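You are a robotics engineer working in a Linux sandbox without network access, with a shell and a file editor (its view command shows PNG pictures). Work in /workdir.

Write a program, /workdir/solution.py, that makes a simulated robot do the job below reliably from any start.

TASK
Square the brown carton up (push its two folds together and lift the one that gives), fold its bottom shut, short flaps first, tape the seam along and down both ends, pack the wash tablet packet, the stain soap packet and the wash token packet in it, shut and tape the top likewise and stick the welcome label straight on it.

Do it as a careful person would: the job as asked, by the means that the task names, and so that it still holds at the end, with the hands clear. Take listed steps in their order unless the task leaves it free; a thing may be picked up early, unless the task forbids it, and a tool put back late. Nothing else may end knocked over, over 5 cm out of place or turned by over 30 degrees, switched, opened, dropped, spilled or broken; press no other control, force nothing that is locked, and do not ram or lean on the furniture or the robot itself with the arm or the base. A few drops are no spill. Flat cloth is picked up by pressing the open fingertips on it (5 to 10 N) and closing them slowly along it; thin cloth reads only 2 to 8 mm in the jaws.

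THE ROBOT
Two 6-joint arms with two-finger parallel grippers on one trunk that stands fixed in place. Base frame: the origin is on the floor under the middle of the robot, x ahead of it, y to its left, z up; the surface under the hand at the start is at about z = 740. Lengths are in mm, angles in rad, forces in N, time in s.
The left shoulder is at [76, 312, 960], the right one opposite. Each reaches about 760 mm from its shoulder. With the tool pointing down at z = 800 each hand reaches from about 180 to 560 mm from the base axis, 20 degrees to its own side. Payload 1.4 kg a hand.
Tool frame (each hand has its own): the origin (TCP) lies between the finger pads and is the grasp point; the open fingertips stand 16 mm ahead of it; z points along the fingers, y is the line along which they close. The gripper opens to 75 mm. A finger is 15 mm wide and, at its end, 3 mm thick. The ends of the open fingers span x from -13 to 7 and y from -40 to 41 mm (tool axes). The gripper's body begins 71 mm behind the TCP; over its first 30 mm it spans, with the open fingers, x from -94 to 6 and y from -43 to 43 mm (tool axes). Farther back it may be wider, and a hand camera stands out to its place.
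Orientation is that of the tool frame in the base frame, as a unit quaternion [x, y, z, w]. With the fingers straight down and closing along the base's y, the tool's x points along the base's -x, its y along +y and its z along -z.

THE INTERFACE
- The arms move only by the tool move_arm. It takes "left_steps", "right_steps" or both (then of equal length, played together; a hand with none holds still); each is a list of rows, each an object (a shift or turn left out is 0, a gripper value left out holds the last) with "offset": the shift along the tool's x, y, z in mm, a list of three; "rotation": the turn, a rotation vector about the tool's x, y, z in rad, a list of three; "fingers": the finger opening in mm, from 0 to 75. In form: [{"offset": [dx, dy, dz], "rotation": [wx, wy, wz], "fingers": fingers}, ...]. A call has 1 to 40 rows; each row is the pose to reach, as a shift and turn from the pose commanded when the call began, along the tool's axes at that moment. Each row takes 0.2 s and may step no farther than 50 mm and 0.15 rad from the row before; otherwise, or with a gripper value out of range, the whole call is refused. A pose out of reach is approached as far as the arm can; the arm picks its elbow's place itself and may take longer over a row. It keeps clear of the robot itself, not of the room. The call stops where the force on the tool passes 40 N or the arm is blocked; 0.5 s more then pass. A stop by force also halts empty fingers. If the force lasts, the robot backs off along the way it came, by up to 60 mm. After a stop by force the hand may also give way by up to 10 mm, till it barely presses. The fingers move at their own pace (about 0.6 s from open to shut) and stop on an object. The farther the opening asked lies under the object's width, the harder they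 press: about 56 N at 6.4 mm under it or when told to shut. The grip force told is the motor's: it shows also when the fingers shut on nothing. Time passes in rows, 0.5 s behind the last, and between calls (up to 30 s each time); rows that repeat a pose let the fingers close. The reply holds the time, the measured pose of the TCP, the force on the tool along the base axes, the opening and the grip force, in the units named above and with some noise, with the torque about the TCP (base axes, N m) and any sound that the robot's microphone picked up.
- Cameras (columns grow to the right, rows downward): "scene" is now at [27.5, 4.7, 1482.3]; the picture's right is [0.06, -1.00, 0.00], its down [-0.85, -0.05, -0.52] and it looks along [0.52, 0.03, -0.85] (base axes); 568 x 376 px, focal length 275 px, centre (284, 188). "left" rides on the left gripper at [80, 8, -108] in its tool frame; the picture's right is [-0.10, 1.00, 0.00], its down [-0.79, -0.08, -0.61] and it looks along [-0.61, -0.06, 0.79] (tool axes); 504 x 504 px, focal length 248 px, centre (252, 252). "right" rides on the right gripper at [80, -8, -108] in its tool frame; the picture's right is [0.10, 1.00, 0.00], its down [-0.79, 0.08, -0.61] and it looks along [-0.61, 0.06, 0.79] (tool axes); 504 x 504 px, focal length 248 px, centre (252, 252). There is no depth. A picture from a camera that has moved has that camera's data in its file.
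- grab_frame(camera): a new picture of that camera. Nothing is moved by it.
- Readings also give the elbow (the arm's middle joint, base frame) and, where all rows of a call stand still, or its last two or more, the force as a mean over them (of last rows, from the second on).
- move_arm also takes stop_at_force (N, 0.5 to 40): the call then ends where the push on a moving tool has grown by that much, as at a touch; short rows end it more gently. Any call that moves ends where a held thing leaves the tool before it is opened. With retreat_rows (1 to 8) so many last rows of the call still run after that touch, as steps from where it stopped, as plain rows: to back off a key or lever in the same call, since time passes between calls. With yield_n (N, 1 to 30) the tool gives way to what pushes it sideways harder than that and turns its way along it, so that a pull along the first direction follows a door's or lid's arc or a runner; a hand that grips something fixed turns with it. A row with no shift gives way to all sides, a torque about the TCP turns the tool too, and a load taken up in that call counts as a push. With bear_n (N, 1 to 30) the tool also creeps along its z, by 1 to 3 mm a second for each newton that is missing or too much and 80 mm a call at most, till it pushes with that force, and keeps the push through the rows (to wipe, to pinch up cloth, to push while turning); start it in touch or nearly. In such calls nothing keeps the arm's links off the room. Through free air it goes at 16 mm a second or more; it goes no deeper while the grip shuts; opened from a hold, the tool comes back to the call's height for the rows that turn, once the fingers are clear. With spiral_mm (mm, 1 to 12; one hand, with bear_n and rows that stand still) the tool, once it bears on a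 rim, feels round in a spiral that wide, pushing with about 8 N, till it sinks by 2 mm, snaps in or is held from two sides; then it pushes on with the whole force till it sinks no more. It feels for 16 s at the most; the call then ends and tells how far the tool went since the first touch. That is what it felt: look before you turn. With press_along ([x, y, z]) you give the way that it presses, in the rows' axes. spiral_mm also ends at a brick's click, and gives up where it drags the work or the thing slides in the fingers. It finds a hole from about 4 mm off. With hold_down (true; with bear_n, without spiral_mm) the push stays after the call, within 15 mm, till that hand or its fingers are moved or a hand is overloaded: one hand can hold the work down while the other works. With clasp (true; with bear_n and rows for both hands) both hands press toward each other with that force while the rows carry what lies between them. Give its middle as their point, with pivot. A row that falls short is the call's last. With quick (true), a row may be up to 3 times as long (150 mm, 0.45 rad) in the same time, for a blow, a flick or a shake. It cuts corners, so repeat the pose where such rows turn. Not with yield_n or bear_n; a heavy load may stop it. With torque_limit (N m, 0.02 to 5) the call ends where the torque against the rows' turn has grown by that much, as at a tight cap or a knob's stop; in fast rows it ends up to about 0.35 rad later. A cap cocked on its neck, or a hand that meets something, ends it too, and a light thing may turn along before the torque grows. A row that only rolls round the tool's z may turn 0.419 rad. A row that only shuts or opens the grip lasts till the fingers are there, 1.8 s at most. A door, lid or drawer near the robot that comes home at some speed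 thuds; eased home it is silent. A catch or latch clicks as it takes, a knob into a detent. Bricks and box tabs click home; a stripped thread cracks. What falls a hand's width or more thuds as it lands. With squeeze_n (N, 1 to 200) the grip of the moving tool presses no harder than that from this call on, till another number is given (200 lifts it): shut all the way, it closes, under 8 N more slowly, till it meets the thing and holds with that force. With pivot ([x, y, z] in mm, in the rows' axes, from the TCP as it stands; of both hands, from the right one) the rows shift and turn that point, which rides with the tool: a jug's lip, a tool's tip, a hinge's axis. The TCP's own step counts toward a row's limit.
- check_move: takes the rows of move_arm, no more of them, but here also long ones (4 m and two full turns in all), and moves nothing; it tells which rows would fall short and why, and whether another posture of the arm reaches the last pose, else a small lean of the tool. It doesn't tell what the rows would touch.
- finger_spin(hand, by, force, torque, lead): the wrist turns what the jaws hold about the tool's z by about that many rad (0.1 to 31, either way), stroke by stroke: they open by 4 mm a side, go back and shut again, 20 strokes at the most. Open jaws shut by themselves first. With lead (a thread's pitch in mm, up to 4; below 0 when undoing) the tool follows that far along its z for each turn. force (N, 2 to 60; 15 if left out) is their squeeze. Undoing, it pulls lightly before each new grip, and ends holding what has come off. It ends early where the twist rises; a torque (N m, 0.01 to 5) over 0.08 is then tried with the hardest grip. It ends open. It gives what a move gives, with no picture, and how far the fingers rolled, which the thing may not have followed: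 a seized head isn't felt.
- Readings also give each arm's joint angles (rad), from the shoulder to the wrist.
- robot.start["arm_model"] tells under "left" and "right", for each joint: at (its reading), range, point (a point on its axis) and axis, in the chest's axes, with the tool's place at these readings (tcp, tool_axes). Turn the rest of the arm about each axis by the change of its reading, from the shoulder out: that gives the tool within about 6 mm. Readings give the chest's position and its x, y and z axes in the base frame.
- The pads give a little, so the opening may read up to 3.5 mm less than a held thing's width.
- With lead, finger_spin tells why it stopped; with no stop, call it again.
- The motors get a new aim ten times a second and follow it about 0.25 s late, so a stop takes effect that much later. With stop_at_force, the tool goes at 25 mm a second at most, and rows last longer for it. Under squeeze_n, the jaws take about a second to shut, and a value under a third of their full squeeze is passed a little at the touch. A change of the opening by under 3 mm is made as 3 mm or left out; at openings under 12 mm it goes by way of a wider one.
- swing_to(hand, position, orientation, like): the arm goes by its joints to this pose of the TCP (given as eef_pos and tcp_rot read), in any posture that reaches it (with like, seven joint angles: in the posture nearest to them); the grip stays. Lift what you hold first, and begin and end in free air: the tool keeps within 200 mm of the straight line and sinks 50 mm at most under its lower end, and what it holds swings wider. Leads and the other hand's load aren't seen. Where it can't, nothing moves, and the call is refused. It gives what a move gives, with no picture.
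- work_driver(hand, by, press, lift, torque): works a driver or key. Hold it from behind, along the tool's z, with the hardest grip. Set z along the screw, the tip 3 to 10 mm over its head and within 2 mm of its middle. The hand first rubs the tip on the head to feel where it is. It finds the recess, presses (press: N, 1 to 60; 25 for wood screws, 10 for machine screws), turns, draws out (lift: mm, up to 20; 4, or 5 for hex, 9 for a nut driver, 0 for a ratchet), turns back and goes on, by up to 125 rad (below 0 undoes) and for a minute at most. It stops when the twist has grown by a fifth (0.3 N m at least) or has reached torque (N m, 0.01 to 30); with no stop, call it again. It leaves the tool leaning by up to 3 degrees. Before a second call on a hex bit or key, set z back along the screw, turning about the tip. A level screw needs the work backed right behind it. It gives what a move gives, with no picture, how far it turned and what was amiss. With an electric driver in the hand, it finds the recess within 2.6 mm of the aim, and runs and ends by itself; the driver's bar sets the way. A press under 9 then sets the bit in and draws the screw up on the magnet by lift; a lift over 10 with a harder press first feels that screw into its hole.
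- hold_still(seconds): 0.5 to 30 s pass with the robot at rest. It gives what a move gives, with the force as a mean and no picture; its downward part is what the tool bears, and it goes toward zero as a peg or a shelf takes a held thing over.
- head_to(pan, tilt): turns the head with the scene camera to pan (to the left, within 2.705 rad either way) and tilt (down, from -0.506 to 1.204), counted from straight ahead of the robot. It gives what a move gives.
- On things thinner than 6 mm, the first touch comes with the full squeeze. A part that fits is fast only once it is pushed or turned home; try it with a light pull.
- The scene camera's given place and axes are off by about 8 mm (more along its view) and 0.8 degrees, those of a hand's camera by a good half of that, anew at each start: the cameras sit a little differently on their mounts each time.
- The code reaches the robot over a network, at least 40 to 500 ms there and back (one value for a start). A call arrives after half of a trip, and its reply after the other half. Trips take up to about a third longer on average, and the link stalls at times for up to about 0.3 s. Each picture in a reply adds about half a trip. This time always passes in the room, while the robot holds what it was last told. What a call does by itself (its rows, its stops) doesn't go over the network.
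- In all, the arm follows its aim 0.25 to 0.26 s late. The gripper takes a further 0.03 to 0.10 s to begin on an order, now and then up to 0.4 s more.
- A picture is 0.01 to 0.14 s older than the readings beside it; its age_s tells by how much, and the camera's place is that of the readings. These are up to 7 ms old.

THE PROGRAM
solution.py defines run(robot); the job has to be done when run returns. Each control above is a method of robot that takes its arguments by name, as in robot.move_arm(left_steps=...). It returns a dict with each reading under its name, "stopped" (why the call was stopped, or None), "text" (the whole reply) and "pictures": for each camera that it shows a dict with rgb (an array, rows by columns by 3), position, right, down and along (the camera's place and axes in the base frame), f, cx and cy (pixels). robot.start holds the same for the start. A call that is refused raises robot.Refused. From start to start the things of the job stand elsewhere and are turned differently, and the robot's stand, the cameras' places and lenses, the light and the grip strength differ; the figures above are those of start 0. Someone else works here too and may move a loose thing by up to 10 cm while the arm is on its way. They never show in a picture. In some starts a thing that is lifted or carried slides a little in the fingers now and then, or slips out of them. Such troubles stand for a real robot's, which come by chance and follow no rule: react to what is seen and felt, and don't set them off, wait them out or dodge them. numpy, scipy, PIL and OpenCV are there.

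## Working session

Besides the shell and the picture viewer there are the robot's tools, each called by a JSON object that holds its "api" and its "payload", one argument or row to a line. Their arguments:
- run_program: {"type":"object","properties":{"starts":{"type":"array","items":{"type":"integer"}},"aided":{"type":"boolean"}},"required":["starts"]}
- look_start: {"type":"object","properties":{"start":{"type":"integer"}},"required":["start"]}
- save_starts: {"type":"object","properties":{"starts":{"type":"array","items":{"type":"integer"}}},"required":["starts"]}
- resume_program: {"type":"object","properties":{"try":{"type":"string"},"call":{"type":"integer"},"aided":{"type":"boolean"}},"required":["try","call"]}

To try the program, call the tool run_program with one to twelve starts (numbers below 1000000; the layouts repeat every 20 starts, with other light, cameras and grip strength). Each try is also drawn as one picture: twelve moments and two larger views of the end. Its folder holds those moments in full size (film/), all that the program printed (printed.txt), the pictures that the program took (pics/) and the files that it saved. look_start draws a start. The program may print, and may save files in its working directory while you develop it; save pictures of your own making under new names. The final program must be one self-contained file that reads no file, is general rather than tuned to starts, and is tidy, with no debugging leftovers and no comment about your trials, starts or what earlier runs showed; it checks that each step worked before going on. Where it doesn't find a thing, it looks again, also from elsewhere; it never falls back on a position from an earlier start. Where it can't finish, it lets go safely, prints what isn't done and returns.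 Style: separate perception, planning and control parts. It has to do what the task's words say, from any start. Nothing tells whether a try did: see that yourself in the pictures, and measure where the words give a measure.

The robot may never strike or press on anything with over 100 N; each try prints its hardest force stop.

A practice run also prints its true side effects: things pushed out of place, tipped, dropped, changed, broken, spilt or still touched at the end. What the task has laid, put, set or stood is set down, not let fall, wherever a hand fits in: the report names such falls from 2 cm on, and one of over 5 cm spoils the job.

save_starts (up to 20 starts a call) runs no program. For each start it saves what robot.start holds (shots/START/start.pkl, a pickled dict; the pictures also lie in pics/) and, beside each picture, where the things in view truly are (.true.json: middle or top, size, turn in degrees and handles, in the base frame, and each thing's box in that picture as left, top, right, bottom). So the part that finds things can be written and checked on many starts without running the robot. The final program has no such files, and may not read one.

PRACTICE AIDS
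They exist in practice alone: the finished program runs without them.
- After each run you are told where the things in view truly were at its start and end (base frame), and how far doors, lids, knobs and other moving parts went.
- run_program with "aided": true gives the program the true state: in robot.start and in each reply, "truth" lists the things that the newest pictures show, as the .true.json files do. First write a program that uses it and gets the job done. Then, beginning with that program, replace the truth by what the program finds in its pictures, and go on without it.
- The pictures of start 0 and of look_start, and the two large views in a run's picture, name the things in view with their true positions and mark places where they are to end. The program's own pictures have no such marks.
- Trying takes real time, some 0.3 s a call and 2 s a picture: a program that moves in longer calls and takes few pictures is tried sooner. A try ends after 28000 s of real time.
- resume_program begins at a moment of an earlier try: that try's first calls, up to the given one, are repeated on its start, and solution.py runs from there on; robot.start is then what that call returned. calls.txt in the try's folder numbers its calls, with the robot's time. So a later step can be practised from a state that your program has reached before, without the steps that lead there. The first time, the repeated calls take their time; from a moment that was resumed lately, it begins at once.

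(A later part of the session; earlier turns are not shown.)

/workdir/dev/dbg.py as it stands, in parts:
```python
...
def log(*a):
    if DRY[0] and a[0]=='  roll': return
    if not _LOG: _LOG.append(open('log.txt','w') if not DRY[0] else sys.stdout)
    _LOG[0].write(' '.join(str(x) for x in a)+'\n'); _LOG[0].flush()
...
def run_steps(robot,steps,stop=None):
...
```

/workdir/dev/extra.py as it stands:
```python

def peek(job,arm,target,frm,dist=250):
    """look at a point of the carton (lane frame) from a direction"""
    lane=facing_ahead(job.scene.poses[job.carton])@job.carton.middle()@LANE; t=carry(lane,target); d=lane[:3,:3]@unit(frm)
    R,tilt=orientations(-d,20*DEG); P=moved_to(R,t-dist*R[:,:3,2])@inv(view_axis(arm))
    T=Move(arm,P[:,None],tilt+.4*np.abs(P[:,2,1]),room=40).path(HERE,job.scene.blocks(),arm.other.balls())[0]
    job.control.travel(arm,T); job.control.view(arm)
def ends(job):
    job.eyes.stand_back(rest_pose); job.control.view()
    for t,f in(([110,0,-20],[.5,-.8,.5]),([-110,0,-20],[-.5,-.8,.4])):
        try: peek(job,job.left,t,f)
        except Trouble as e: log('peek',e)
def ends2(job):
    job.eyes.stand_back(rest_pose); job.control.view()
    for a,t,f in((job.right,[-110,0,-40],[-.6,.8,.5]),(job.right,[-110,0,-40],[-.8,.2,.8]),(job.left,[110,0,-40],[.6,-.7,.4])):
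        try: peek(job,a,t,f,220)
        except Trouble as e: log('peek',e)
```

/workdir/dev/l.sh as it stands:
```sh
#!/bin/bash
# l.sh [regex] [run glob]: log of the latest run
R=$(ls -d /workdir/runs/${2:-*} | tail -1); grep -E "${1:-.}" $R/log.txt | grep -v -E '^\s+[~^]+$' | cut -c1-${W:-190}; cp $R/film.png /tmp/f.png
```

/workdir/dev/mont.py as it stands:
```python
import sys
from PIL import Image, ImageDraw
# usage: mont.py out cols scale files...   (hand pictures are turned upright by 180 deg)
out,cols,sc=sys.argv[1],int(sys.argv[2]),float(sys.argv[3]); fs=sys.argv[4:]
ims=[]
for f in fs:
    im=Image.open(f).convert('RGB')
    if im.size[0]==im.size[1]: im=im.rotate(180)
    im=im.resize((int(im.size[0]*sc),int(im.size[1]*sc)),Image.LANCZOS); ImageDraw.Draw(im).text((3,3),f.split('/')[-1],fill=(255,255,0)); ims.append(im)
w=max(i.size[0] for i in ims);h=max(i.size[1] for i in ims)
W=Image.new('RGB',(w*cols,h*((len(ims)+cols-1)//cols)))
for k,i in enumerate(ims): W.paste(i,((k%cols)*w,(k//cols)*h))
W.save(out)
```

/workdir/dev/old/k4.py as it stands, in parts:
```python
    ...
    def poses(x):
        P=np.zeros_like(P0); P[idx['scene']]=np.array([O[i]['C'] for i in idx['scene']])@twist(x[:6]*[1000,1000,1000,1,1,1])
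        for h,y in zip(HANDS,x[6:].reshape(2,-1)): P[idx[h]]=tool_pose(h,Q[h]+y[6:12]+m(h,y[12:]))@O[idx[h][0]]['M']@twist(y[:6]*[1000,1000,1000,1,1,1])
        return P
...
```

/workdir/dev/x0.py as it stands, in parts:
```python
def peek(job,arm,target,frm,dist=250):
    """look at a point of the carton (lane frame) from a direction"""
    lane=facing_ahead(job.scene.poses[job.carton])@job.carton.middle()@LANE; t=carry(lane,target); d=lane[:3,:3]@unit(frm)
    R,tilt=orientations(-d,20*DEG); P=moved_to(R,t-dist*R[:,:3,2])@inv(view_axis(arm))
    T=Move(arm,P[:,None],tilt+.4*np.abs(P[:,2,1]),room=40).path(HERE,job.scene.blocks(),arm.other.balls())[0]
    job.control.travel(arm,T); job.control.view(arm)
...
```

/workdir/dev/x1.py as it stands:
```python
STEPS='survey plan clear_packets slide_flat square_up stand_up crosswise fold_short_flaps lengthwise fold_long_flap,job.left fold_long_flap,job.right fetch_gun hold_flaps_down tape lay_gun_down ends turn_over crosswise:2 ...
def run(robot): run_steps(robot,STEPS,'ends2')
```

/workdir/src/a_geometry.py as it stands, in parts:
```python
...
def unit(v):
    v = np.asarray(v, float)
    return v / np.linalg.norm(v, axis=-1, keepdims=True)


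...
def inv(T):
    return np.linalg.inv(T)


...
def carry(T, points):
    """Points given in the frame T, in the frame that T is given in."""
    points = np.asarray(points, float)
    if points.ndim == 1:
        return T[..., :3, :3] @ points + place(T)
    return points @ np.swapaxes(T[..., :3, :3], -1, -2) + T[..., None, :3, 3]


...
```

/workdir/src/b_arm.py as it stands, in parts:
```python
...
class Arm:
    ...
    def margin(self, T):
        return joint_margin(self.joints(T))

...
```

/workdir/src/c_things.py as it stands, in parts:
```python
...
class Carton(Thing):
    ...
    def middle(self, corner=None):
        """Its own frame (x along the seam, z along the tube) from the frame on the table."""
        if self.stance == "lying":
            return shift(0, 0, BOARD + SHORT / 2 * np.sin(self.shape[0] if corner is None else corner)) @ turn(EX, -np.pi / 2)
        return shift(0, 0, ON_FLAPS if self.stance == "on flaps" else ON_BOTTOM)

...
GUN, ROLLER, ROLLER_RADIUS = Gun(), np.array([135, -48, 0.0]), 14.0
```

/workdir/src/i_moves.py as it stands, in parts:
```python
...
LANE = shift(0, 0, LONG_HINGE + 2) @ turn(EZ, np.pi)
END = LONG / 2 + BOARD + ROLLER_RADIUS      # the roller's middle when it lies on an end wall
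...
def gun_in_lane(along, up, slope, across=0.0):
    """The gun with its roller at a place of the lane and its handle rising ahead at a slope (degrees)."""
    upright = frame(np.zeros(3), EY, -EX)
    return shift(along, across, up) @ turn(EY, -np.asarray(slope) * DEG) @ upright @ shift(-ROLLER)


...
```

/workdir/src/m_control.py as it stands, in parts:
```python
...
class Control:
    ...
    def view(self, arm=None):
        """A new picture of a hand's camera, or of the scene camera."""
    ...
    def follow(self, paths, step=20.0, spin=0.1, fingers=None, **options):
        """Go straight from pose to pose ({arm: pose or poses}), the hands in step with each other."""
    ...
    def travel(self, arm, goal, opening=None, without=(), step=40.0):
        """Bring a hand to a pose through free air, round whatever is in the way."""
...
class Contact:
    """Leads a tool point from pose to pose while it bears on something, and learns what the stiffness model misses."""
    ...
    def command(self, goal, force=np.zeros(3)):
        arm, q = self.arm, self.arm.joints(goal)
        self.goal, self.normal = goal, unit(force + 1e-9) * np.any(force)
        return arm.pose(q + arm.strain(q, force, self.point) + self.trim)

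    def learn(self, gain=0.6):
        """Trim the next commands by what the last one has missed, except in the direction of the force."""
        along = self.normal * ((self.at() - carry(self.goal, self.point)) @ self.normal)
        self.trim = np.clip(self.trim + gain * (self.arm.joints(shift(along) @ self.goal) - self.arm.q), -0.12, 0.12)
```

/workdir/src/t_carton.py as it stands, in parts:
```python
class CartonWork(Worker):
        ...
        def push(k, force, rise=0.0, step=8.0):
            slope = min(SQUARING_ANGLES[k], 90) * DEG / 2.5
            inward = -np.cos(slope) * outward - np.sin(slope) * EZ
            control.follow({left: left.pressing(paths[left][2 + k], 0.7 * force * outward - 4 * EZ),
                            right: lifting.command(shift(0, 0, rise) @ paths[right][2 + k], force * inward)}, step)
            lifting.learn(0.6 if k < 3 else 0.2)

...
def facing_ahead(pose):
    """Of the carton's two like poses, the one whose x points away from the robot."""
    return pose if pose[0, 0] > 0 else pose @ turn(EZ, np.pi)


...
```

View /tmp/a.png

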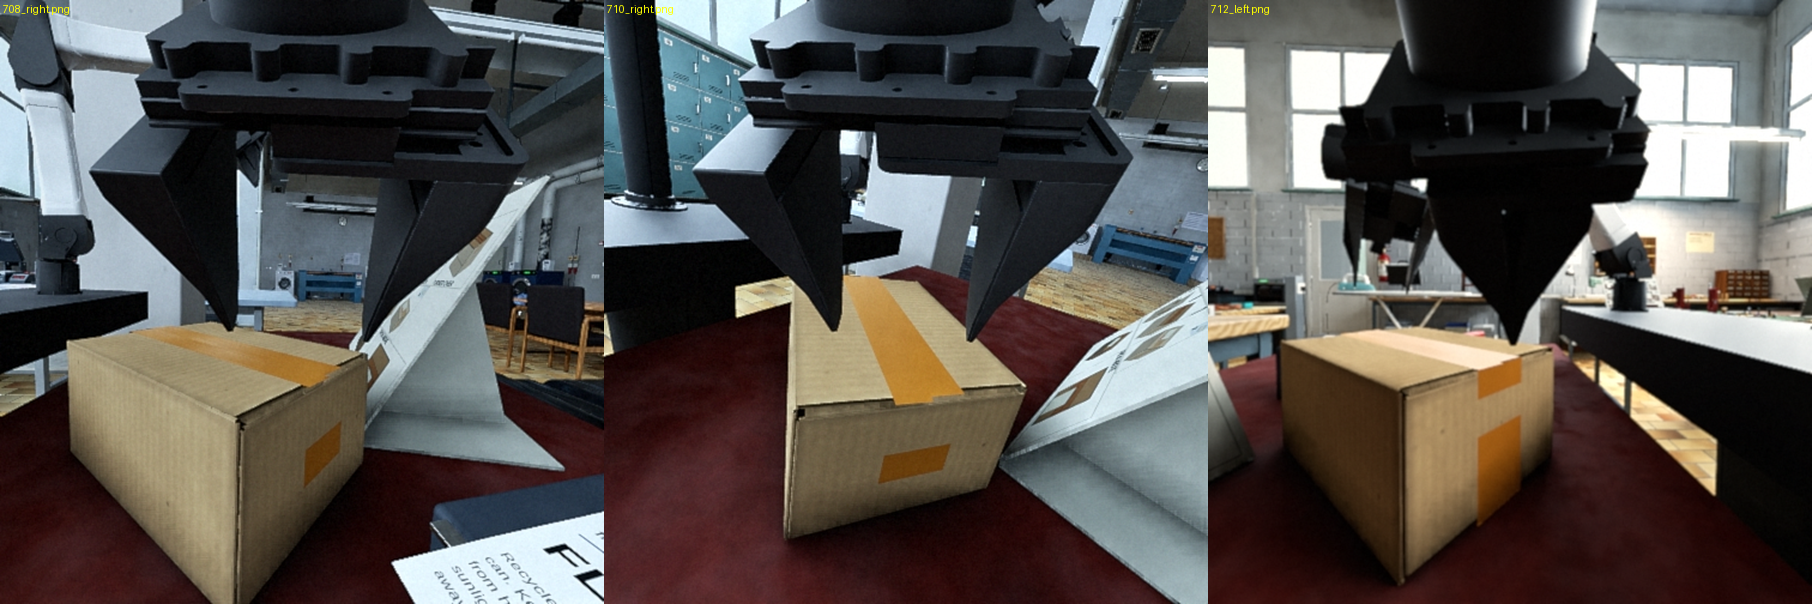

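```bash
cd /workdir/dev; W=130 ./l.sh "roll|snap|rip" "067*" | head -16; W=130 ./l.sh "roll|snap|rip" "067*" | tail -14; grep -l snap ../runs/*/log.txt ../runs/*/printed.txt; W=130 ./l.sh "SEE|box|STEP" "07[012]*" | grep -E "SEE.*carton|STEP" | cut -c1-70 | head -40; ls ../runs/072_start12/pics | tail -32 | grep png | tr '\n' ' '
```

```text
  roll [-147.5   -0.2  -42.8] (-147.0, -45, 95, (0, 0))
  roll [-147.9   -0.6  -43.1] (-147.0, -45, 95, (0, 0))
  roll [-130.4    1.6  -47.1] (-127.0, -45, 95, (3, 0))
  roll [-131.     0.5  -44.7] (-127.0, -45, 95.0, (3, 0))
  roll [-131.1   -0.1  -35. ] (-127.0, -30, 93.33333333333333, (3, 0))
  roll [-130.6    1.1  -18. ] (-127.0, -15, 91.66666666666667, (3, 0))
  roll [-130.     0.9   -0.6] (-127.0, 0, 90.0, (3, 0))
  roll [-123.9   -1.6   20.5] (-124.0, 18, 90, (0, 0))
  roll [-103.     1.7   13.9] (-105, 14, 80, (0, -4))
  roll [-88.   -0.4  13.2] (np.float64(-88.0), 14, np.float64(73.4), (0, -5))
  roll [-69.9   0.6  13.3] (np.float64(-69.81818181818181), 14, np.float64(67.94545454545454), (0, -5))
  roll [-68.1   1.9  11.1] (np.float64(-69.81818181818181), 14, np.float64(67.94545454545454), (0, -9))
  roll [-53.8  -2.1  12.9] (np.float64(-51.63636363636363), 14, np.float64(62.49090909090909), (0, -5))
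  roll [-33.4   0.   13. ] (np.float64(-33.45454545454545), 14, np.float64(59.35272727272727), (0, -5))
  roll [-16.4   0.5  13. ] (np.float64(-15.272727272727266), 14, np.float64(56.443636363636365), (0, -5))
  roll [ 3.2  0.9 12.8] (np.float64(2.9090909090909207), 14, np.float64(53.53454545454545), (0, -5))
  roll [135.6  -5.6   8.3] (130.0, 5, 39, (0, 0))
  roll [141.1  -6.3 -11.4] (136.0, -16, 38, (0, 0))
  roll [120.8   3.   -9.6] (127.0, -14, 38, (-4, 0))
  roll [120.   -3.1 -20.2] (127.0, -24, 38, (-4, 0))
  roll [120.5  -1.9 -33.9] (127.0, -36, 38, (-4, 0))
  roll [120.5  -1.1 -48.2] (127.0, -48, 38, (-4, 0))
  roll [119.1   1.  -50.1] (127.0, -48, 44, (-4, 0))
  roll [114.1   3.2 -51.2] (127.0, -48, 50, (-4, 0))
  roll [115.4   1.9 -49.1] (127.0, -48, 56, (-4, 0))
  roll [117.   -0.6 -47.8] (127.0, -48, 62, (-4, 0))
  roll [117.   -5.1 -42.3] (127.0, -48, 68, (-4, 0))
  roll [117.8  -7.3 -37.4] (127.0, -48, 74, (-4, 0))
  roll [158.5   9.7 -51.3] (160.0, -40, 55, (0, 0))
  roll [162.8   2.5   4.5] (165.0, 10, 55, (0, 0))
../runs/045_start8/log.txt
../runs/051_start8/log.txt
../runs/052_start8/log.txt
../runs/053_start8/log.txt
../runs/072_start12/log.txt
STEP fold_short_flaps:2
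SEE #466 carton 1.86 [376 -15  91] [88 -1 -1  4 -1] err [-3.3  1.5  0.
SEE #482 carton 1.92 [380 -14  92] [90 -4 91  3 92] err [0.3 2.  1.2] 
STEP lengthwise:2
SEE #486 carton 1.95 [378 -13  91] [88 -1 89  2 87] err [-1.5  3.5  0.
SEE #497 carton 1.76 [387 -16 135] [87 -1 90  1 87] err [0.  1.7 0.6] 
STEP fold_long_flap,job.left:2
SEE #503 carton 1.74 [384 -15 135] [90 -1 90 -1 87] err [-2.6  2.4  1.
SEE #523 carton 1.79 [383 -13 137] [88 -2 90 48 88] err [-0.2  3.   0.
STEP fold_long_flap,job.right:2
SEE #530 carton 1.87 [380 -16 138] [89  1 90 47 88] err [-2.7  0.4  0.
SEE #551 carton 1.79 [384 -11 137] [88 49 90 47 88] err [-2.2  0.8  0.
STEP fetch_gun:2
STEP hold_flaps_down:2
SEE #568 carton 1.75 [382 -10 137] [87 46 92 42 88] err [-4.4  1.7  0.
SEE #575 carton 1.64 [383 -11 137] [89 93 92 87 88] err [-7.1  4.2  0.
STEP tape:2
STEP lay_gun_down:2
STEP ends:2
STEP return_gun
588_left.png 607_scene.png 608_left.png 609_right.png 612_scene.png 613_right.png 615_scene.png 616_right.png 625_scene.png 626_left.png 632_scene.png 633_left.png 690_scene.png 691_right.png 695_scene.png 697_left.png 
```

```bash
cd /workdir/dev; for r in 045 051 052 053; do echo == $r; grep -E "snap|rip|roll" ../runs/${r}_start8/log.txt | cut -c1-150 | head -24; done; ls ../runs/05[0-3]_start8/pics/*.png | tail -20 | sed 's/.*runs.//' | tr '\n' ' '; grep -n "rip\|snap" ../runs/067*/calls.txt | head
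```

```text
== 045
roller [173.4  10.8  56.4] phi 46 cmd 165 70 45 0 0
   #221 t369 r [ 129  -15 1191] lag [ -4   3 -42] F [ 0  0 -6] w 21.8 m0.62  snap
roller [161.8  71.1 115.3] phi 46 cmd 150 130 45 0 0
roller [136.9 165.9 102.2] phi 49 cmd 100 100 45 0 0
== 051
   #207 t348 r [ 329   48 1118] lag [1 0 4] F [1 0 0] w 21.8 m0.58  rip, rip, rip
roller [21.5  1.8 14.7] phi 66 cmd [20.   0.  14.7] 65 5 trim [ 0.   0.2  0.2 -0.6 -0.4 -0.2]
   #208 t351 r [ 273   50 1105] lag [2 1 6] F [2 0 1] w 21.8 m0.63  rip
roller [45.5 -0.4 13.5] phi 55 cmd [45.   0.  13.5] 55 5 trim [-0.   0.1  0.4 -0.8 -0.4 -0.3]
   #209 t353 r [ 234   50 1097] lag [3 0 9] F [2 0 1] w 21.8 m0.52  rip
roller [69.4 -0.  13.4] phi 50 cmd [70.   0.  13.4] 50 5 trim [ 0.1  0.1  0.4 -0.8 -0.3 -0.3]
   #210 t355 r [ 200   50 1088] lag [3 1 9] F [3 1 1] w 21.8 m0.43  rip
roller [90.2 -0.5 12.7] phi 45 cmd [90.   0.  12.7] 45 5 trim [ 0.1 -0.   0.5 -0.9 -0.3 -0.3]
   #214 t364 r [ 169   51 1076] lag [3 1 9] F [ 1 -1  0] w 21.8 m0.34  rip
roller [107.5  -0.   12.3] phi 40 cmd [108.    0.   12.3] 40 5 trim [-0.1 -0.1  0.6 -0.9 -0.6 -0.3]
roller [107.9   1.4  13.3] phi 38 cmd [115.5   0.    9.8] 39 4 trim [ 0.1 -0.3  0.3 -0.  -1.   0.4]
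roller [104.    4.7  13.4] phi 37 cmd [114.1   0.    1.4] 39 4 trim [-0.1  0.1  0.7 -0.3 -2.6  1.5]
roller [99.2  2.  14.7] phi 36 cmd [104.1   0.   -3.6] 39 4 trim [-1.6  1.2  0.7 -0.3 -5.2  2.8]
roller [97.8 -5.2 14.4] phi 35 cmd [ 97.8   0.  -12. ] 38 4 trim [-3.9  2.5  0.5  0.9 -6.9  4.1]
roller [ 86.7 -10.5  13.3] phi 33 cmd [ 86.7   0.  -28. ] 38 4 trim [-6.6  4.3  0.3  2.7 -6.9  5.6]
   #220 t373 r [ 191   50 1059] lag [-3  3 27] F [0 1 2] w 21.8 m0.17  rip
roller [66.7 -8.5 11.7] phi 31 cmd [ 66.7   0.  -45. ] 38 4 trim [-6.9  6.9 -0.4  5.6 -6.9  6.9]
   #222 t375 r [ 214   51 1069] lag [ 0  3 44] F [-1  1  5] w 21.8 m0.25  rip
roller [54.1 -9.7 11. ] phi 36 cmd [ 54.1   0.  -45. ] 44 4 trim [-6.9  6.9 -1.8  6.9 -6.9  6.9]
roller [ 51.  -10.7  12.1] phi 42 cmd [ 51.   0. -45.] 50 4 trim [-6.9  6.9 -2.9  6.9 -6.9  6.9]
roller [ 49.5 -10.4  12.4] phi 48 cmd [ 49.5   0.  -45. ] 56 4 trim [-6.9  6.9 -4.3  6.9 -6.9  6.9]
roller [ 48.6 -10.   13.8] phi 54 cmd [ 48.6   0.  -45. ] 62 4 trim [-6.9  6.9 -5.8  6.9 -6.9  6.9]
roller [ 47.4 -11.   14.6] phi 60 cmd [ 47.4   0.  -45. ] 68 4 trim [-6.9  6.9 -6.9  6.9 -6.9  6.9]
   #232 t388 r [ 183   62 1047] lag [ -4  -4 -39] F [ 1  1 -4] w 21.8 m0.41  snap
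== 052
roller [109.4  -0.8  13.2] phi 40 cmd [110.    0.   13.2] 40 4 trim [-0.1 -0.1  0.2 -0.4 -0.5 -0.1]
roller [125.1  -4.4  19.7] phi 38 cmd [125.   0.  12.] 39 0 trim [-0.2 -0.1  0.3 -0.1 -0.5  0. ]
roller [136.2  -5.2   3.8] phi 37 cmd [136.   0.  -6.] 38 0 trim [-0.3  0.   0.4  0.2 -0.5  0.1]
roller [103.7   8.5  16.4] phi 34 cmd [103.7   0.   -6. ] 38 4 trim [-4.5  1.9 -0.2  0.2 -6.9  2.4]
roller [82.5 -0.6 14. ] phi 33 cmd [ 82.5   0.  -20. ] 38 4 trim [-6.9  4.4 -0.4  0.2 -6.9  4.5]
   #219 t374 r [ 194   50 1062] lag [-3  2  1] F [-2  0  3] w 21.8 m0.20  rip
roller [65.8 -4.9 12.7] phi 32 cmd [ 65.8   0.  -35. ] 38 4 trim [-6.9  6.9 -1.1  2.2 -6.9  6.3]
roller [ 60.4 -13.4  11.3] phi 31 cmd [ 60.4   0.  -48. ] 38 4 trim [-6.9  6.9 -1.4  5.3 -6.9  6.9]
roller [ 56.  -13.   11.6] phi 36 cmd [ 56.   0. -48.] 44 4 trim [-6.9  6.9 -2.1  6.9 -6.9  6.9]
roller [ 50.6 -13.4  11.8] phi 42 cmd [ 50.6   0.  -48. ] 50 4 trim [-6.9  6.9 -3.3  6.9 -6.9  6.9]
roller [ 46.7 -12.5  12.7] phi 48 cmd [ 46.7   0.  -48. ] 56 4 trim [-6.9  6.9 -4.4  6.9 -6.9  6.9]
roller [ 42.1 -13.   14. ] phi 54 cmd [ 42.1   0.  -48. ] 62 4 trim [-6.9  6.9 -5.9  6.9 -6.9  6.9]
roller [ 39.  -12.   14.5] phi 60 cmd [ 39.   0. -48.] 68 4 trim [-6.9  6.9 -6.9  6.9 -6.9  6.9]
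   #226 t389 r [ 184   62 1047] lag [ -4  -4 -39] F [ 0 -1 -4] w 21.8 m0.41  rip, snap
roller [158.    1.8 -51.8] phi 63 cmd [160.   0. -40.] 55 0 trim [-2.9  2.9 -2.3  3.2 -2.7  3.6]
roller [168.2   1.   -0.5] phi 59 cmd [165.   0.  10.] 55 0 trim [-1.3  1.2 -1.   2.3 -1.1  1.7]
roller [169.6  61.3  26.9] phi 57 cmd [165.  60.  30.] 55 0 trim [-1.1  0.7 -0.5  1.7 -1.   0.8]
== 053
roller [112.9  -1.4  12.7] phi 40 cmd [112.    0.   12.7] 40 4 trim [-0.1 -0.1  0.5 -0.8 -0.4 -0.2]
roller [129.1  -6.   15.9] phi 38 cmd [130.   0.   5.] 39 0 trim [-0.3 -0.   0.5 -0.  -0.4  0.2]
roller [135.6  -3.6  -9.7] phi 38 cmd [136.   0. -16.] 38 0 trim [-0.5 -0.   0.5  0.8 -0.5  0.4]
roller [135.2  -2.6 -11.2] phi 37 cmd [136.   0. -16.] 38 0 trim [-0.6 -0.   0.5  1.4 -0.6  0.6]
   #218 t371 r [ 144   51 1046] lag [-21   5 -50] F [-5  1 -3] w 21.8 m0.21  rip
roller [125.4   0.3 -11.6] phi 37 cmd [125.4   0.  -14. ] 38 4 trim [-1.3  0.1  0.3  1.7 -1.5  1.1]
   #219 t372 r [ 146   52 1041] lag [-23   5 -46] F [-5  0 -3] w 21.8 m0.20  rip
roller [125.1  -3.  -19.5] phi 38 cmd [125.1   0.  -24. ] 38 4 trim [-1.   0.2  0.7  1.4 -0.9  1. ]
roller [125.   -1.7 -35.1] phi 38 cmd [125.   0. -36.] 38 4 trim [-0.7  0.2  0.8  1.5 -0.4  0.8]
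   #221 t374 r [ 147   51 1012] lag [-23   4 -46] F [-3 -1 -3] w 21.8 m0.12  rip
roller [125.1  -0.9 -48.6] phi 38 cmd [125.1   0.  -48. ] 38 4 trim [-0.4  0.2  0.8  1.6  0.1  0.6]
roller [124.3   3.2 -52.1] phi 44 cmd [124.3   0.  -48. ] 44 4 trim [-0.8 -0.1  0.3  2.2 -0.8  0.8]
   #223 t378 r [ 181   48 1032] lag [-22   2 -59] F [-3 -1 -2] w 21.8 m0.24  snap
roller [122.1   5.2 -51.3] phi 50 cmd [122.1   0.  -48. ] 50 4 trim [-0.9  0.4  0.2  1.3 -1.1  1. ]
roller [122.5   3.2 -49. ] phi 56 cmd [122.5   0.  -48. ] 56 4 trim [-0.7  0.7  0.1  1.  -1.1  0.8]
roller [123.6  -2.5 -45.4] phi 62 cmd [123.6   0.  -48. ] 62 4 trim [-0.5  0.7  0.2  1.3 -0.6  0.5]
roller [124.2  -4.1 -40.8] phi 67 cmd [124.2   0.  -48. ] 68 4 trim [-0.7  1.   0.3  1.5 -0.5  0.6]
roller [161.3   2.4 -46.7] phi 56 cmd [160.   0. -40.] 55 0 trim [-0.5  0.4  0.4  1.3 -0.4  0.2]
roller [165.7   2.2   4. ] phi 55 cmd [165.   0.  10.] 55 0 trim [-0.6  0.3  0.1  1.2 -0.6  0.3]
roller [165.1  61.6  26.5] phi 55 cmd [165.  60.  30.] 55 0 trim [-1.1  0.3 -0.1  1.1 -1.3  0.5]
050_start8/pics/264_left.png 050_start8/pics/266_left.png 050_start8/pics/268_left.png 050_start8/pics/270_left.png 050_start8/pics/272_left.png 050_start8/pics/273_scene.png 051_start8/pics/257_left.png 051_start8/pics/273_left.png 051_start8/pics/275_left.png 051_start8/pics/277_left.png 051_start8/pics/279_left.png 051_start8/pics/281_left.png 051_start8/pics/284_left.png 051_start8/pics/286_left.png 051_start8/pics/288_left.png 051_start8/pics/290_scene.png 052_start8/pics/283_scene.png 052_start8/pics/285_left.png 053_start8/pics/284_scene.png 053_start8/pics/287_left.png 
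```

```bash
cd /workdir/dev; python3 mont.py /tmp/a.png 2 1.7 ../runs/072_start12/pics/616_right.png ../runs/072_start12/pics/691_right.png
```

```text
(no output)
```

View /tmp/a.png

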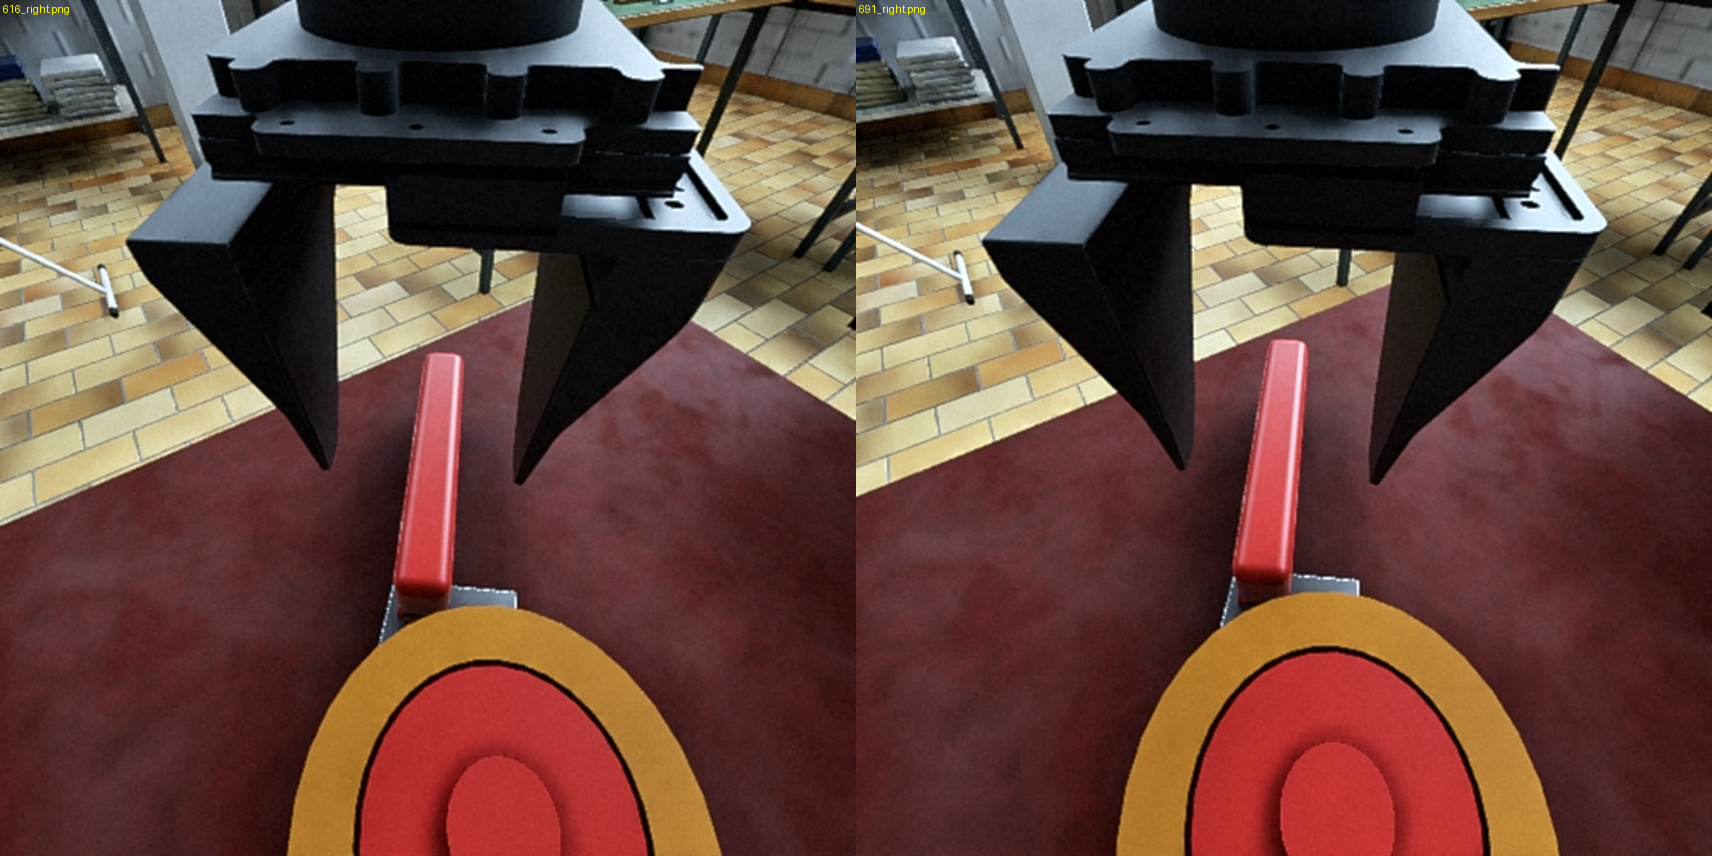

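```bash
cd /workdir/dev; ls ../runs/04[4-9]_start8/pics/*left.png ../runs/050*/pics/*left.png | sed 's/.*runs.//;s/_start8.pics//' | tr '\n' ' '; python3 mont.py /tmp/a.png 3 1.2 ../runs/050_start8/pics/{264,266,268,270,272}_left.png ../runs/051_start8/pics/257_left.png; grep -E "roller|rip|snap" ../runs/050_start8/log.txt | cut -c1-120
```

```text
044/248_left.png 044/252_left.png 044/255_left.png 044/258_left.png 044/260_left.png 044/262_left.png 044/265_left.png 045/269_left.png 045/271_left.png 045/273_left.png 045/276_left.png 045/279_left.png 046/262_left.png 046/267_left.png 046/269_left.png 046/271_left.png 046/273_left.png 046/276_left.png 046/278_left.png 046/280_left.png 047/281_left.png 048/282_left.png 049/282_left.png 049/301_left.png 049/304_left.png 049/310_left.png 049/312_left.png 049/314_left.png 049/316_left.png 049/318_left.png 049/320_left.png 049/323_left.png 050/256_left.png 050/259_left.png 050/261_left.png 050/264_left.png 050/266_left.png 050/268_left.png 050/270_left.png 050/272_left.png    #207 t347 r [ 377   45 1124] lag [ 3  0 17] F [3 1 4] w 21.8 m0.48  rip
roller [ 6.1  3.2 14.8] phi 76 cmd 0 14 75 0 -6
roller [14.1  2.1 15.3] phi 85 cmd 10 14.0 85 0 -6
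   #212 t353 r [ 429   47 1120] lag [-3  1  0] F [-4 -1 -2] w 21.8 m0.40  rip
roller [14.   1.1 15.5] phi 95 cmd 10 19.0 95 0 -6
roller [10.   2.8 15.5] phi 104 cmd 10 24.0 105 0 -6
roller [ 2.1  0.8 15.6] phi 112 cmd 10 29.0 115 0 -6
roller [11.8  1.9 63.6] phi 99 cmd 10 60 100 0 0
roller [39.2  3.5 72.7] phi 81 cmd 30 70 80 0 0
```

View /tmp/a.png

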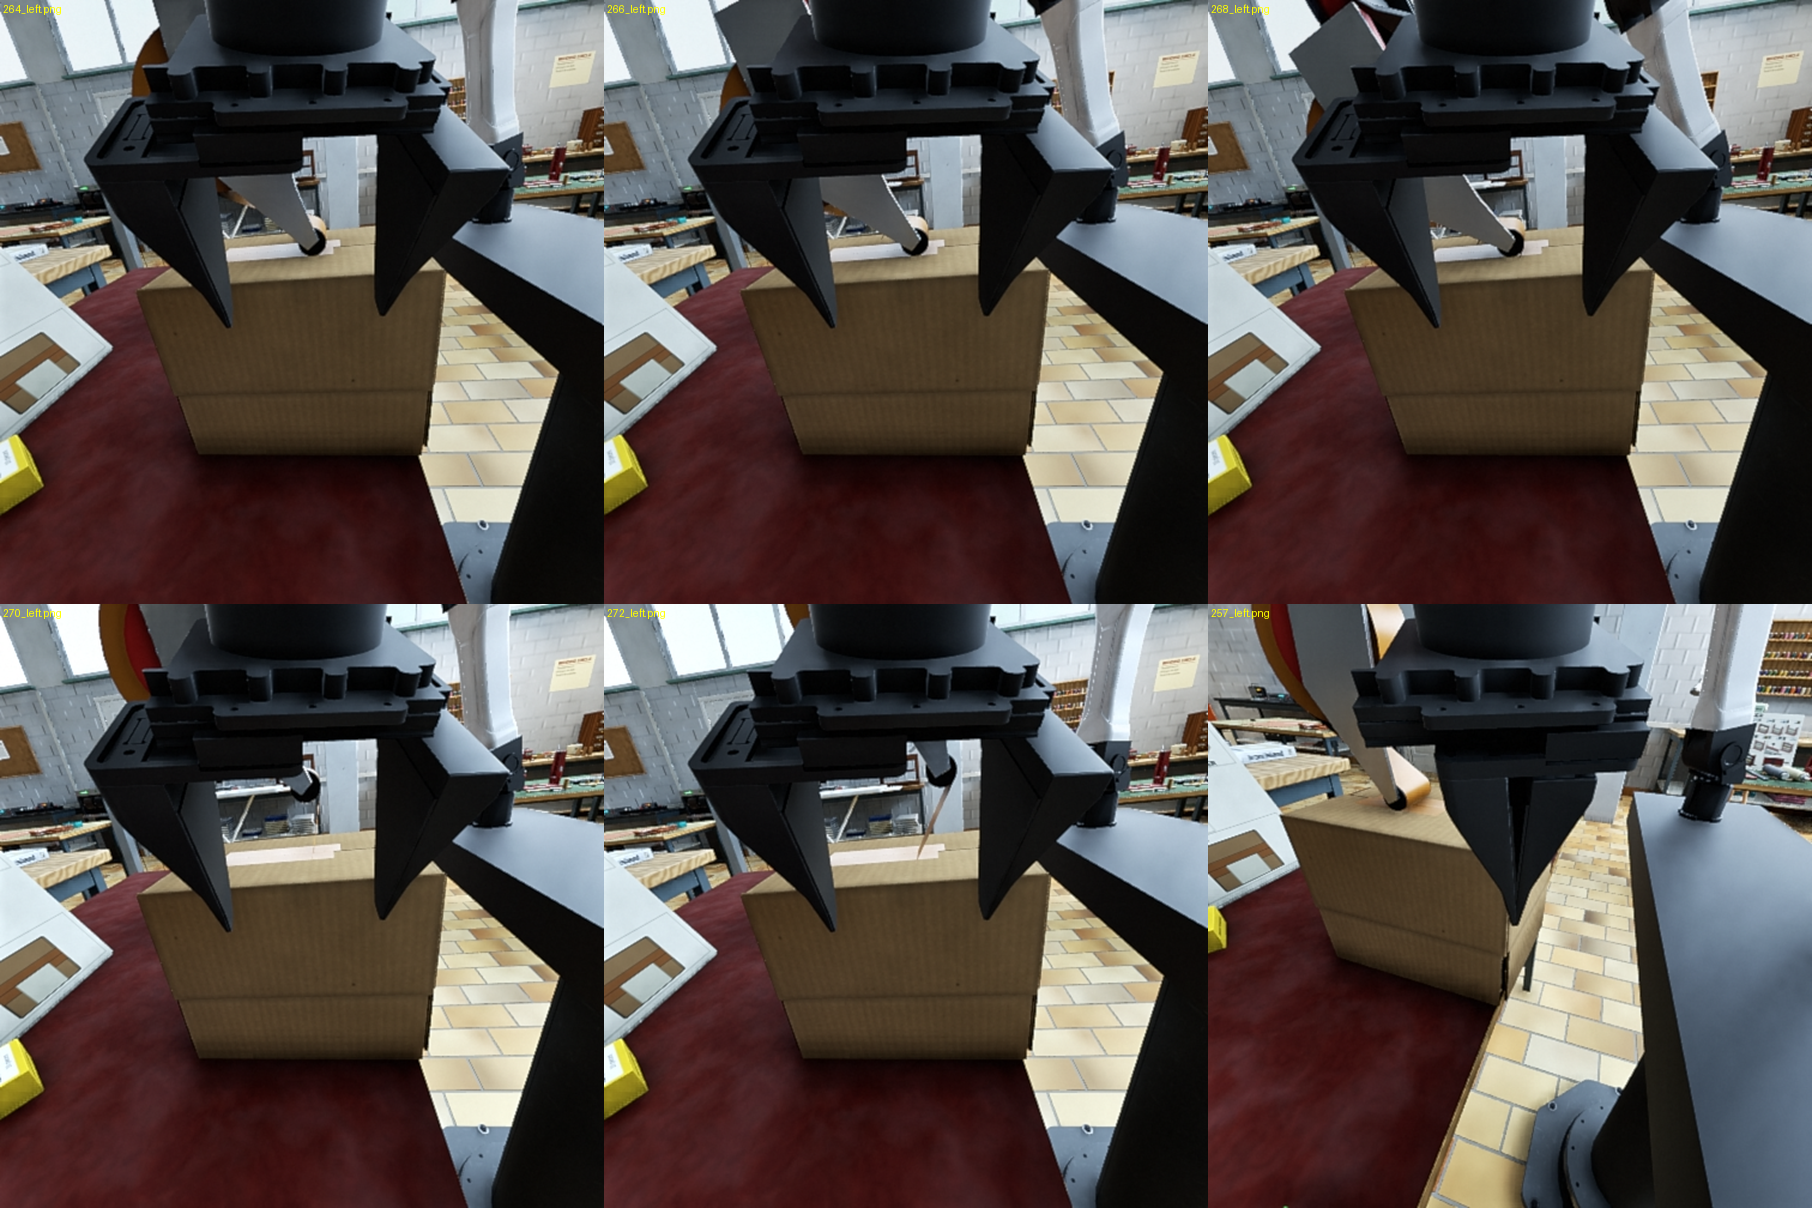

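```bash
cd /workdir/dev; for r in 044 046 049; do echo == $r; grep -E "roller|rip|snap" ../runs/${r}_start8/log.txt | cut -c1-100 | head -32; done; python3 mont.py /tmp/a.png 4 0.9 ../runs/044_start8/pics/{248,252,255,258}_left.png ../runs/046_start8/pics/{262,267,269,271}_left.png
```

```text
== 044
   #201 t335 r [ 433   46 1125] lag [-9  0  6] F [-1  1  2] w 21.8 m0.37  rip
roller [-29.2   2.6  15.2] phi 83 cmd -50 14 80 0 -5
   #207 t349 r [ 320   46 1118] lag [ 8  1 30] F [ 2 -1  3] w 21.8 m0.56  rip, rip, rip
roller [33.8  2.7 13.4] phi 67 cmd 20 14 65 1 -6
   #208 t353 r [ 226   48 1097] lag [ 9  5 42] F [2 0 4] w 21.8 m0.53  rip, rip, rip
roller [80.2  3.  11.5] phi 51 cmd 70 14 50 1 -6
   #210 t356 r [ 182   48 1088] lag [ 8  5 44] F [-1 -1  5] w 21.8 m0.42  rip
roller [109.6   2.5  11.2] phi 46 cmd 100 14 45 1 -6
roller [153.5   9.9  -9.4] phi 48 cmd 135 14 45 1 0
roller [179.6   6.5   0.6] phi 47 cmd 165 14 45 1 0
== 046
roller [114.    3.5  13.7] phi 45 cmd 110 14 45 0 -2
roller [150.2  10.6   7.5] phi 47 cmd 140 25 45 0 0
roller [170.4  10.7  11.5] phi 56 cmd 160 25 55 0 0
roller [176.1  10.9  15.7] phi 71 cmd 165 25 70 0 0
roller [176.6   9.9  18.8] phi 81 cmd 165 25 80 0 0
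roller [172.5   7.5  23.3] phi 90 cmd 165 25 90 0 0
roller [169.7   3.9  25.4] phi 99 cmd 165 25 100 0 0
roller [167.    1.9  27.2] phi 108 cmd 165 25 110 0 0
roller [191.7   5.6  45.7] phi 90 cmd 185 45 90 0 0
== 049
roller [-164.4    3.3  108.1] phi 64 cmd -150 40 70 0 0
roller [-177.9    3.    73.6] phi 73 cmd -155 0 80 0 0
roller [-184.2    9.7   31.9] phi 86 cmd -150 -55 97 0 0
roller [-152.9    5.4  -36.8] phi 91 cmd -128 -55 97 0 0
roller [-128.7    6.5  -41.6] phi 95 cmd -126 -55 97 2 0
roller [-127.3    6.7  -40.3] phi 95 cmd -126 -55 97 3 0
roller [-126.5    6.8  -40.1] phi 95 cmd -126 -55 97 4 0
roller [-125.7    6.6  -39.6] phi 95 cmd -126 -55 97 5 0
roller [-125.7    7.2  -20.3] phi 95 cmd -126 -30 97 5 0
roller [-125.1   10.4   -1.9] phi 93 cmd -126 -10 95 5 0
roller [-115.9   11.6   16.4] phi 94 cmd -126 2 95 3 1
roller [-127.4    9.5   26.2] phi 89 cmd -125 12 92 1 0
roller [-125.4   11.8   16.6] phi 83 cmd -120 16 85 0 -2
roller [-123.3   14.5    4.2] phi 78 cmd -110 14 80 0 -5
roller [-120.9   18.6    3.3] phi 75 cmd -90 14 80 0 -6
roller [-19.8  21.5 -20.4] phi 82 cmd -30 14 80 0 -6
roller [-28.5  15.8  -5.4] phi 89 cmd -30 16.5 90 0 -6
roller [-43.8  13.    6.1] phi 96 cmd -30 21.5 100 0 -6
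roller [-56.3   8.4  11.1] phi 102 cmd -30 26.5 110 0 -6
roller [-65.8   5.8  14.1] phi 109 cmd -30 31.5 120 0 -6
roller [-41.9  10.1  67.3] phi 94 cmd -30 60 100 0 0
roller [-3.5 41.3 82.7] phi 75 cmd 0 80 80 0 0
```

View /tmp/a.png

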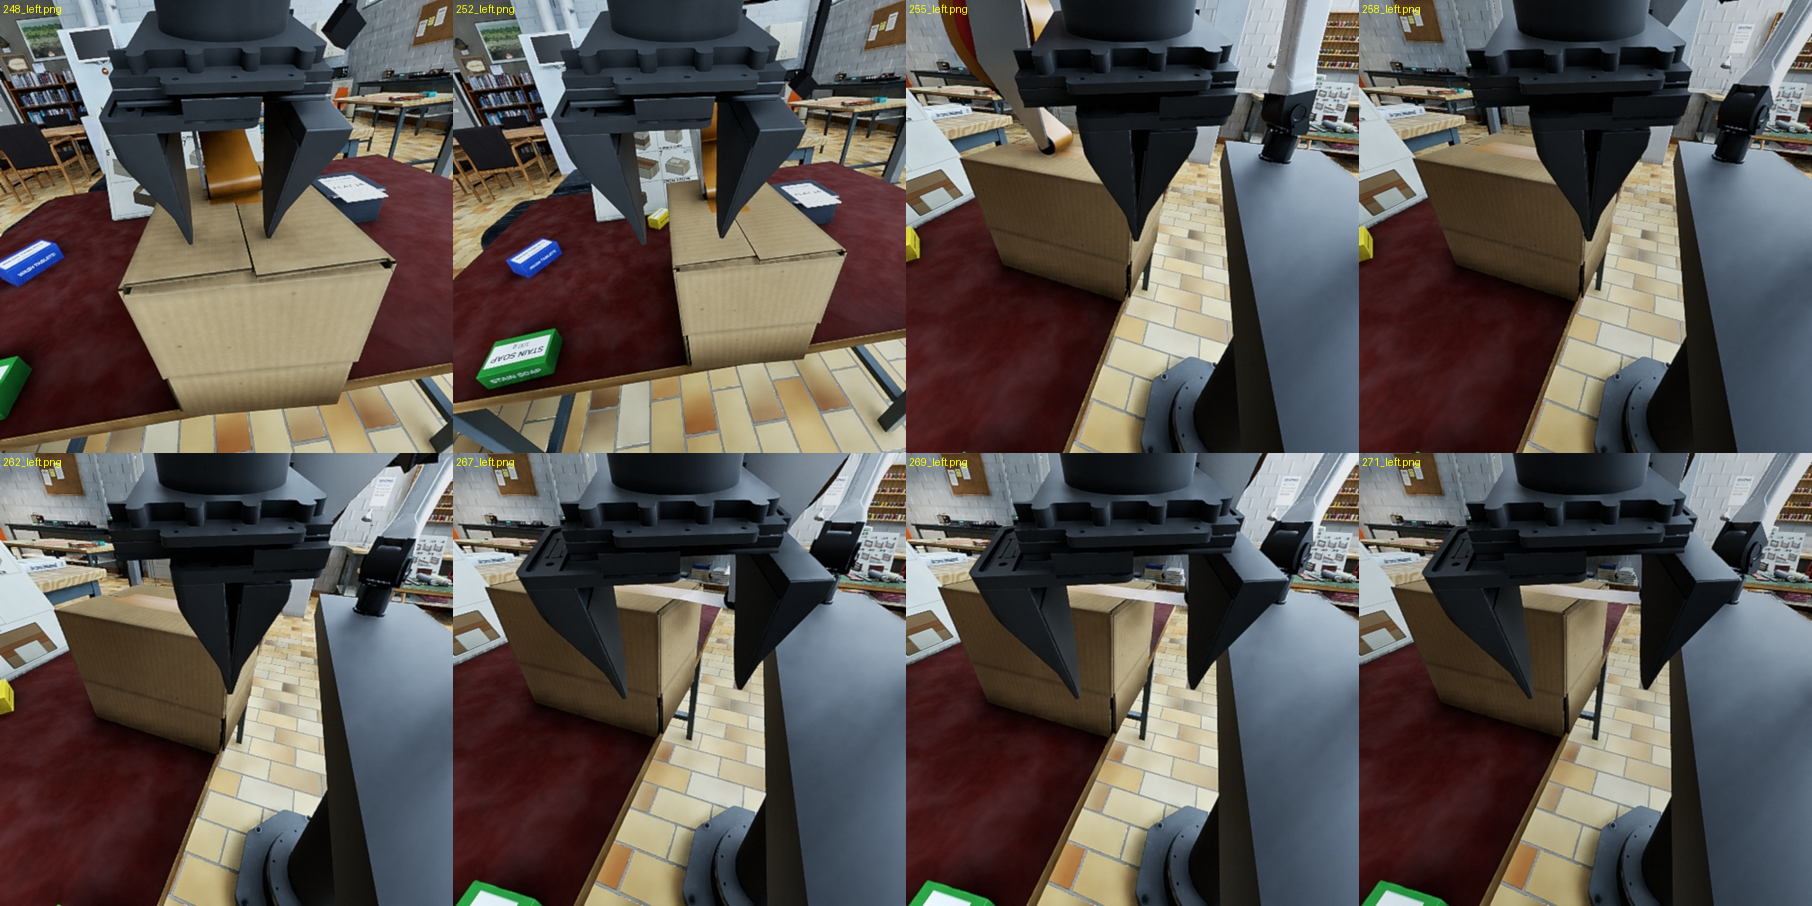

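```bash
cd /workdir/dev; cat mk.sh base.py; cat > e1.py <<'E'
def exp(job):
    carton, control, (left, right) = job.carton, job.control, job.arms
    lane = facing_ahead(job.scene.poses[carton]) @ carton.middle() @ LANE
    for s in (95,105,115,125): log(s,right.margin(lane @ gun_in_lane(-END, -48, s) @ right.grip))
    control.travel(right, lane @ gun_in_lane(-END - 30, -30, 95,-40) @ right.grip, step=25)
    peek(job,left,[-125,0,-10],[-.15,-1,.25],230)
    roller = Contact(right, carry(inv(right.grip), ROLLER))
    def at(): return carry(inv(lane), roller.at())
    def roll(along, up, slope, push=(0, 0), feel=10.0, gain=0.6,across=-40,pic=0):
        goal, force = np.array([along, 0.0, up]), np.array([push[0], 0.0, push[1]])
        normal = unit(force + 1e-9) * np.any(force)
        goal += normal * np.clip((at() - goal) @ normal, -feel, feel)
        n=len(control.sounds)
        control.follow({right: roller.command(lane @ gun_in_lane(goal[0], goal[2], slope,across) @ right.grip, lane[:3, :3] @ force)}, 6)
        roller.learn(gain)
        log('  roll',at(),(along,up,slope,push),control.sounds[n:])
        if pic: control.view(left)
    for _ in range(2): roll(-END - 20, -45, 95)
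    roll(-END, -45, 95, (2, 0), feel=0,pic=1)
    roll(-END, -30, 93, (2, 0),pic=1)
    roll(-END, -15, 92, (2, 0),pic=1)
    roll(-END, 0, 90, (2, 0),pic=1)
    roll(-END + 3, 18, 90,pic=1)
    roll(-105, 14, 80, (0, -4), feel=0,pic=1)
    roll(-80, 14, 75, (0, -4),pic=1)
E
cat > ge.sh <<'E'
#!/bin/bash
# ge.sh file "steps": build with an experiment file and a step list of its own
cd /workdir/dev; echo "STEPS='$2'
def run(robot): run_steps(robot,STEPS,'')" > x1.py; cat extra.py $1 x1.py > x0.py; ./mk.sh x0.py
E
chmod +x ge.sh; ./ge.sh e1.py "tape:2 exp"
```

```text
#!/bin/bash
cat /workdir/src/[a-y]_*.py /workdir/dev/dbg.py /workdir/dev/$1 > /workdir/solution.py; cd /workdir; python3 -m py_compile solution.py
import glob,sys,pickle
exec(''.join(open(f).read() for f in sorted(glob.glob('/workdir/src/[a-y]_*.py')))+open('/workdir/dev/dbg.py').read()); DRY[0]=True
def draw(view,blocks,behind=(),k=1,col=(0,255,0),im=None):
    if im is None: im=cv2.resize(view.raw[...,::-1],None,fx=k,fy=k,interpolation=cv2.INTER_CUBIC)
    o=Outline(view,view.pose,blocks,behind,2,spacing=4)
    for p,f in zip(o.pixels,o.free): cv2.circle(im,tuple(((p+.5)*k-.5).round().astype(int).tolist()),1 if k>1.5 else 0,col if f else (255,0,255),-1)
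    return im
def mont(I,cols,f='/tmp/a.png'):
    h=max(i.shape[0] for i in I); w=max(i.shape[1] for i in I); I=[np.pad(i,((0,h-i.shape[0]),(0,w-i.shape[1]),(0,0))) for i in I]; I+=[I[0]*0]*(-len(I)%cols)
    cv2.imwrite(f,np.vstack([np.hstack(I[i:i+cols]) for i in range(0,len(I),cols)]))
def survey_data(st):
    d=pickle.load(open(sorted(glob.glob(f'/workdir/runs/*_start{st}/data.pkl'))[-1],'rb')); arms=[Arm('left'),Arm('right')]
    for a in arms: a.camera=d['mount'][a.name]
    d['truth']={**tdict(__import__('lay').truth(st).values()),**d['truth']}
    return d,arms
def views_of(d,arms,cam=np.eye(4)):
    V={'scene':[],'left':[],'right':[]}
    for s in d['shots']:
        for a in arms: a.q=s['q'][a.name]
        a=[a for a in arms if a.name==s['cam']]
        V[s['cam']].append(View(s['pic'],a[0].pose()@a[0].camera if a else told_pose(s['pic'])@cam,np.concatenate([a.hiding() for a in arms])))
    return V
def true_blocks(t):
    T,W,_=carton_from_truth(t)
    return carton_blocks(T,W*DEG)+[Block(true_pose(v),v['size'],n) for n,v in t.items() if 'packet' in n]
```

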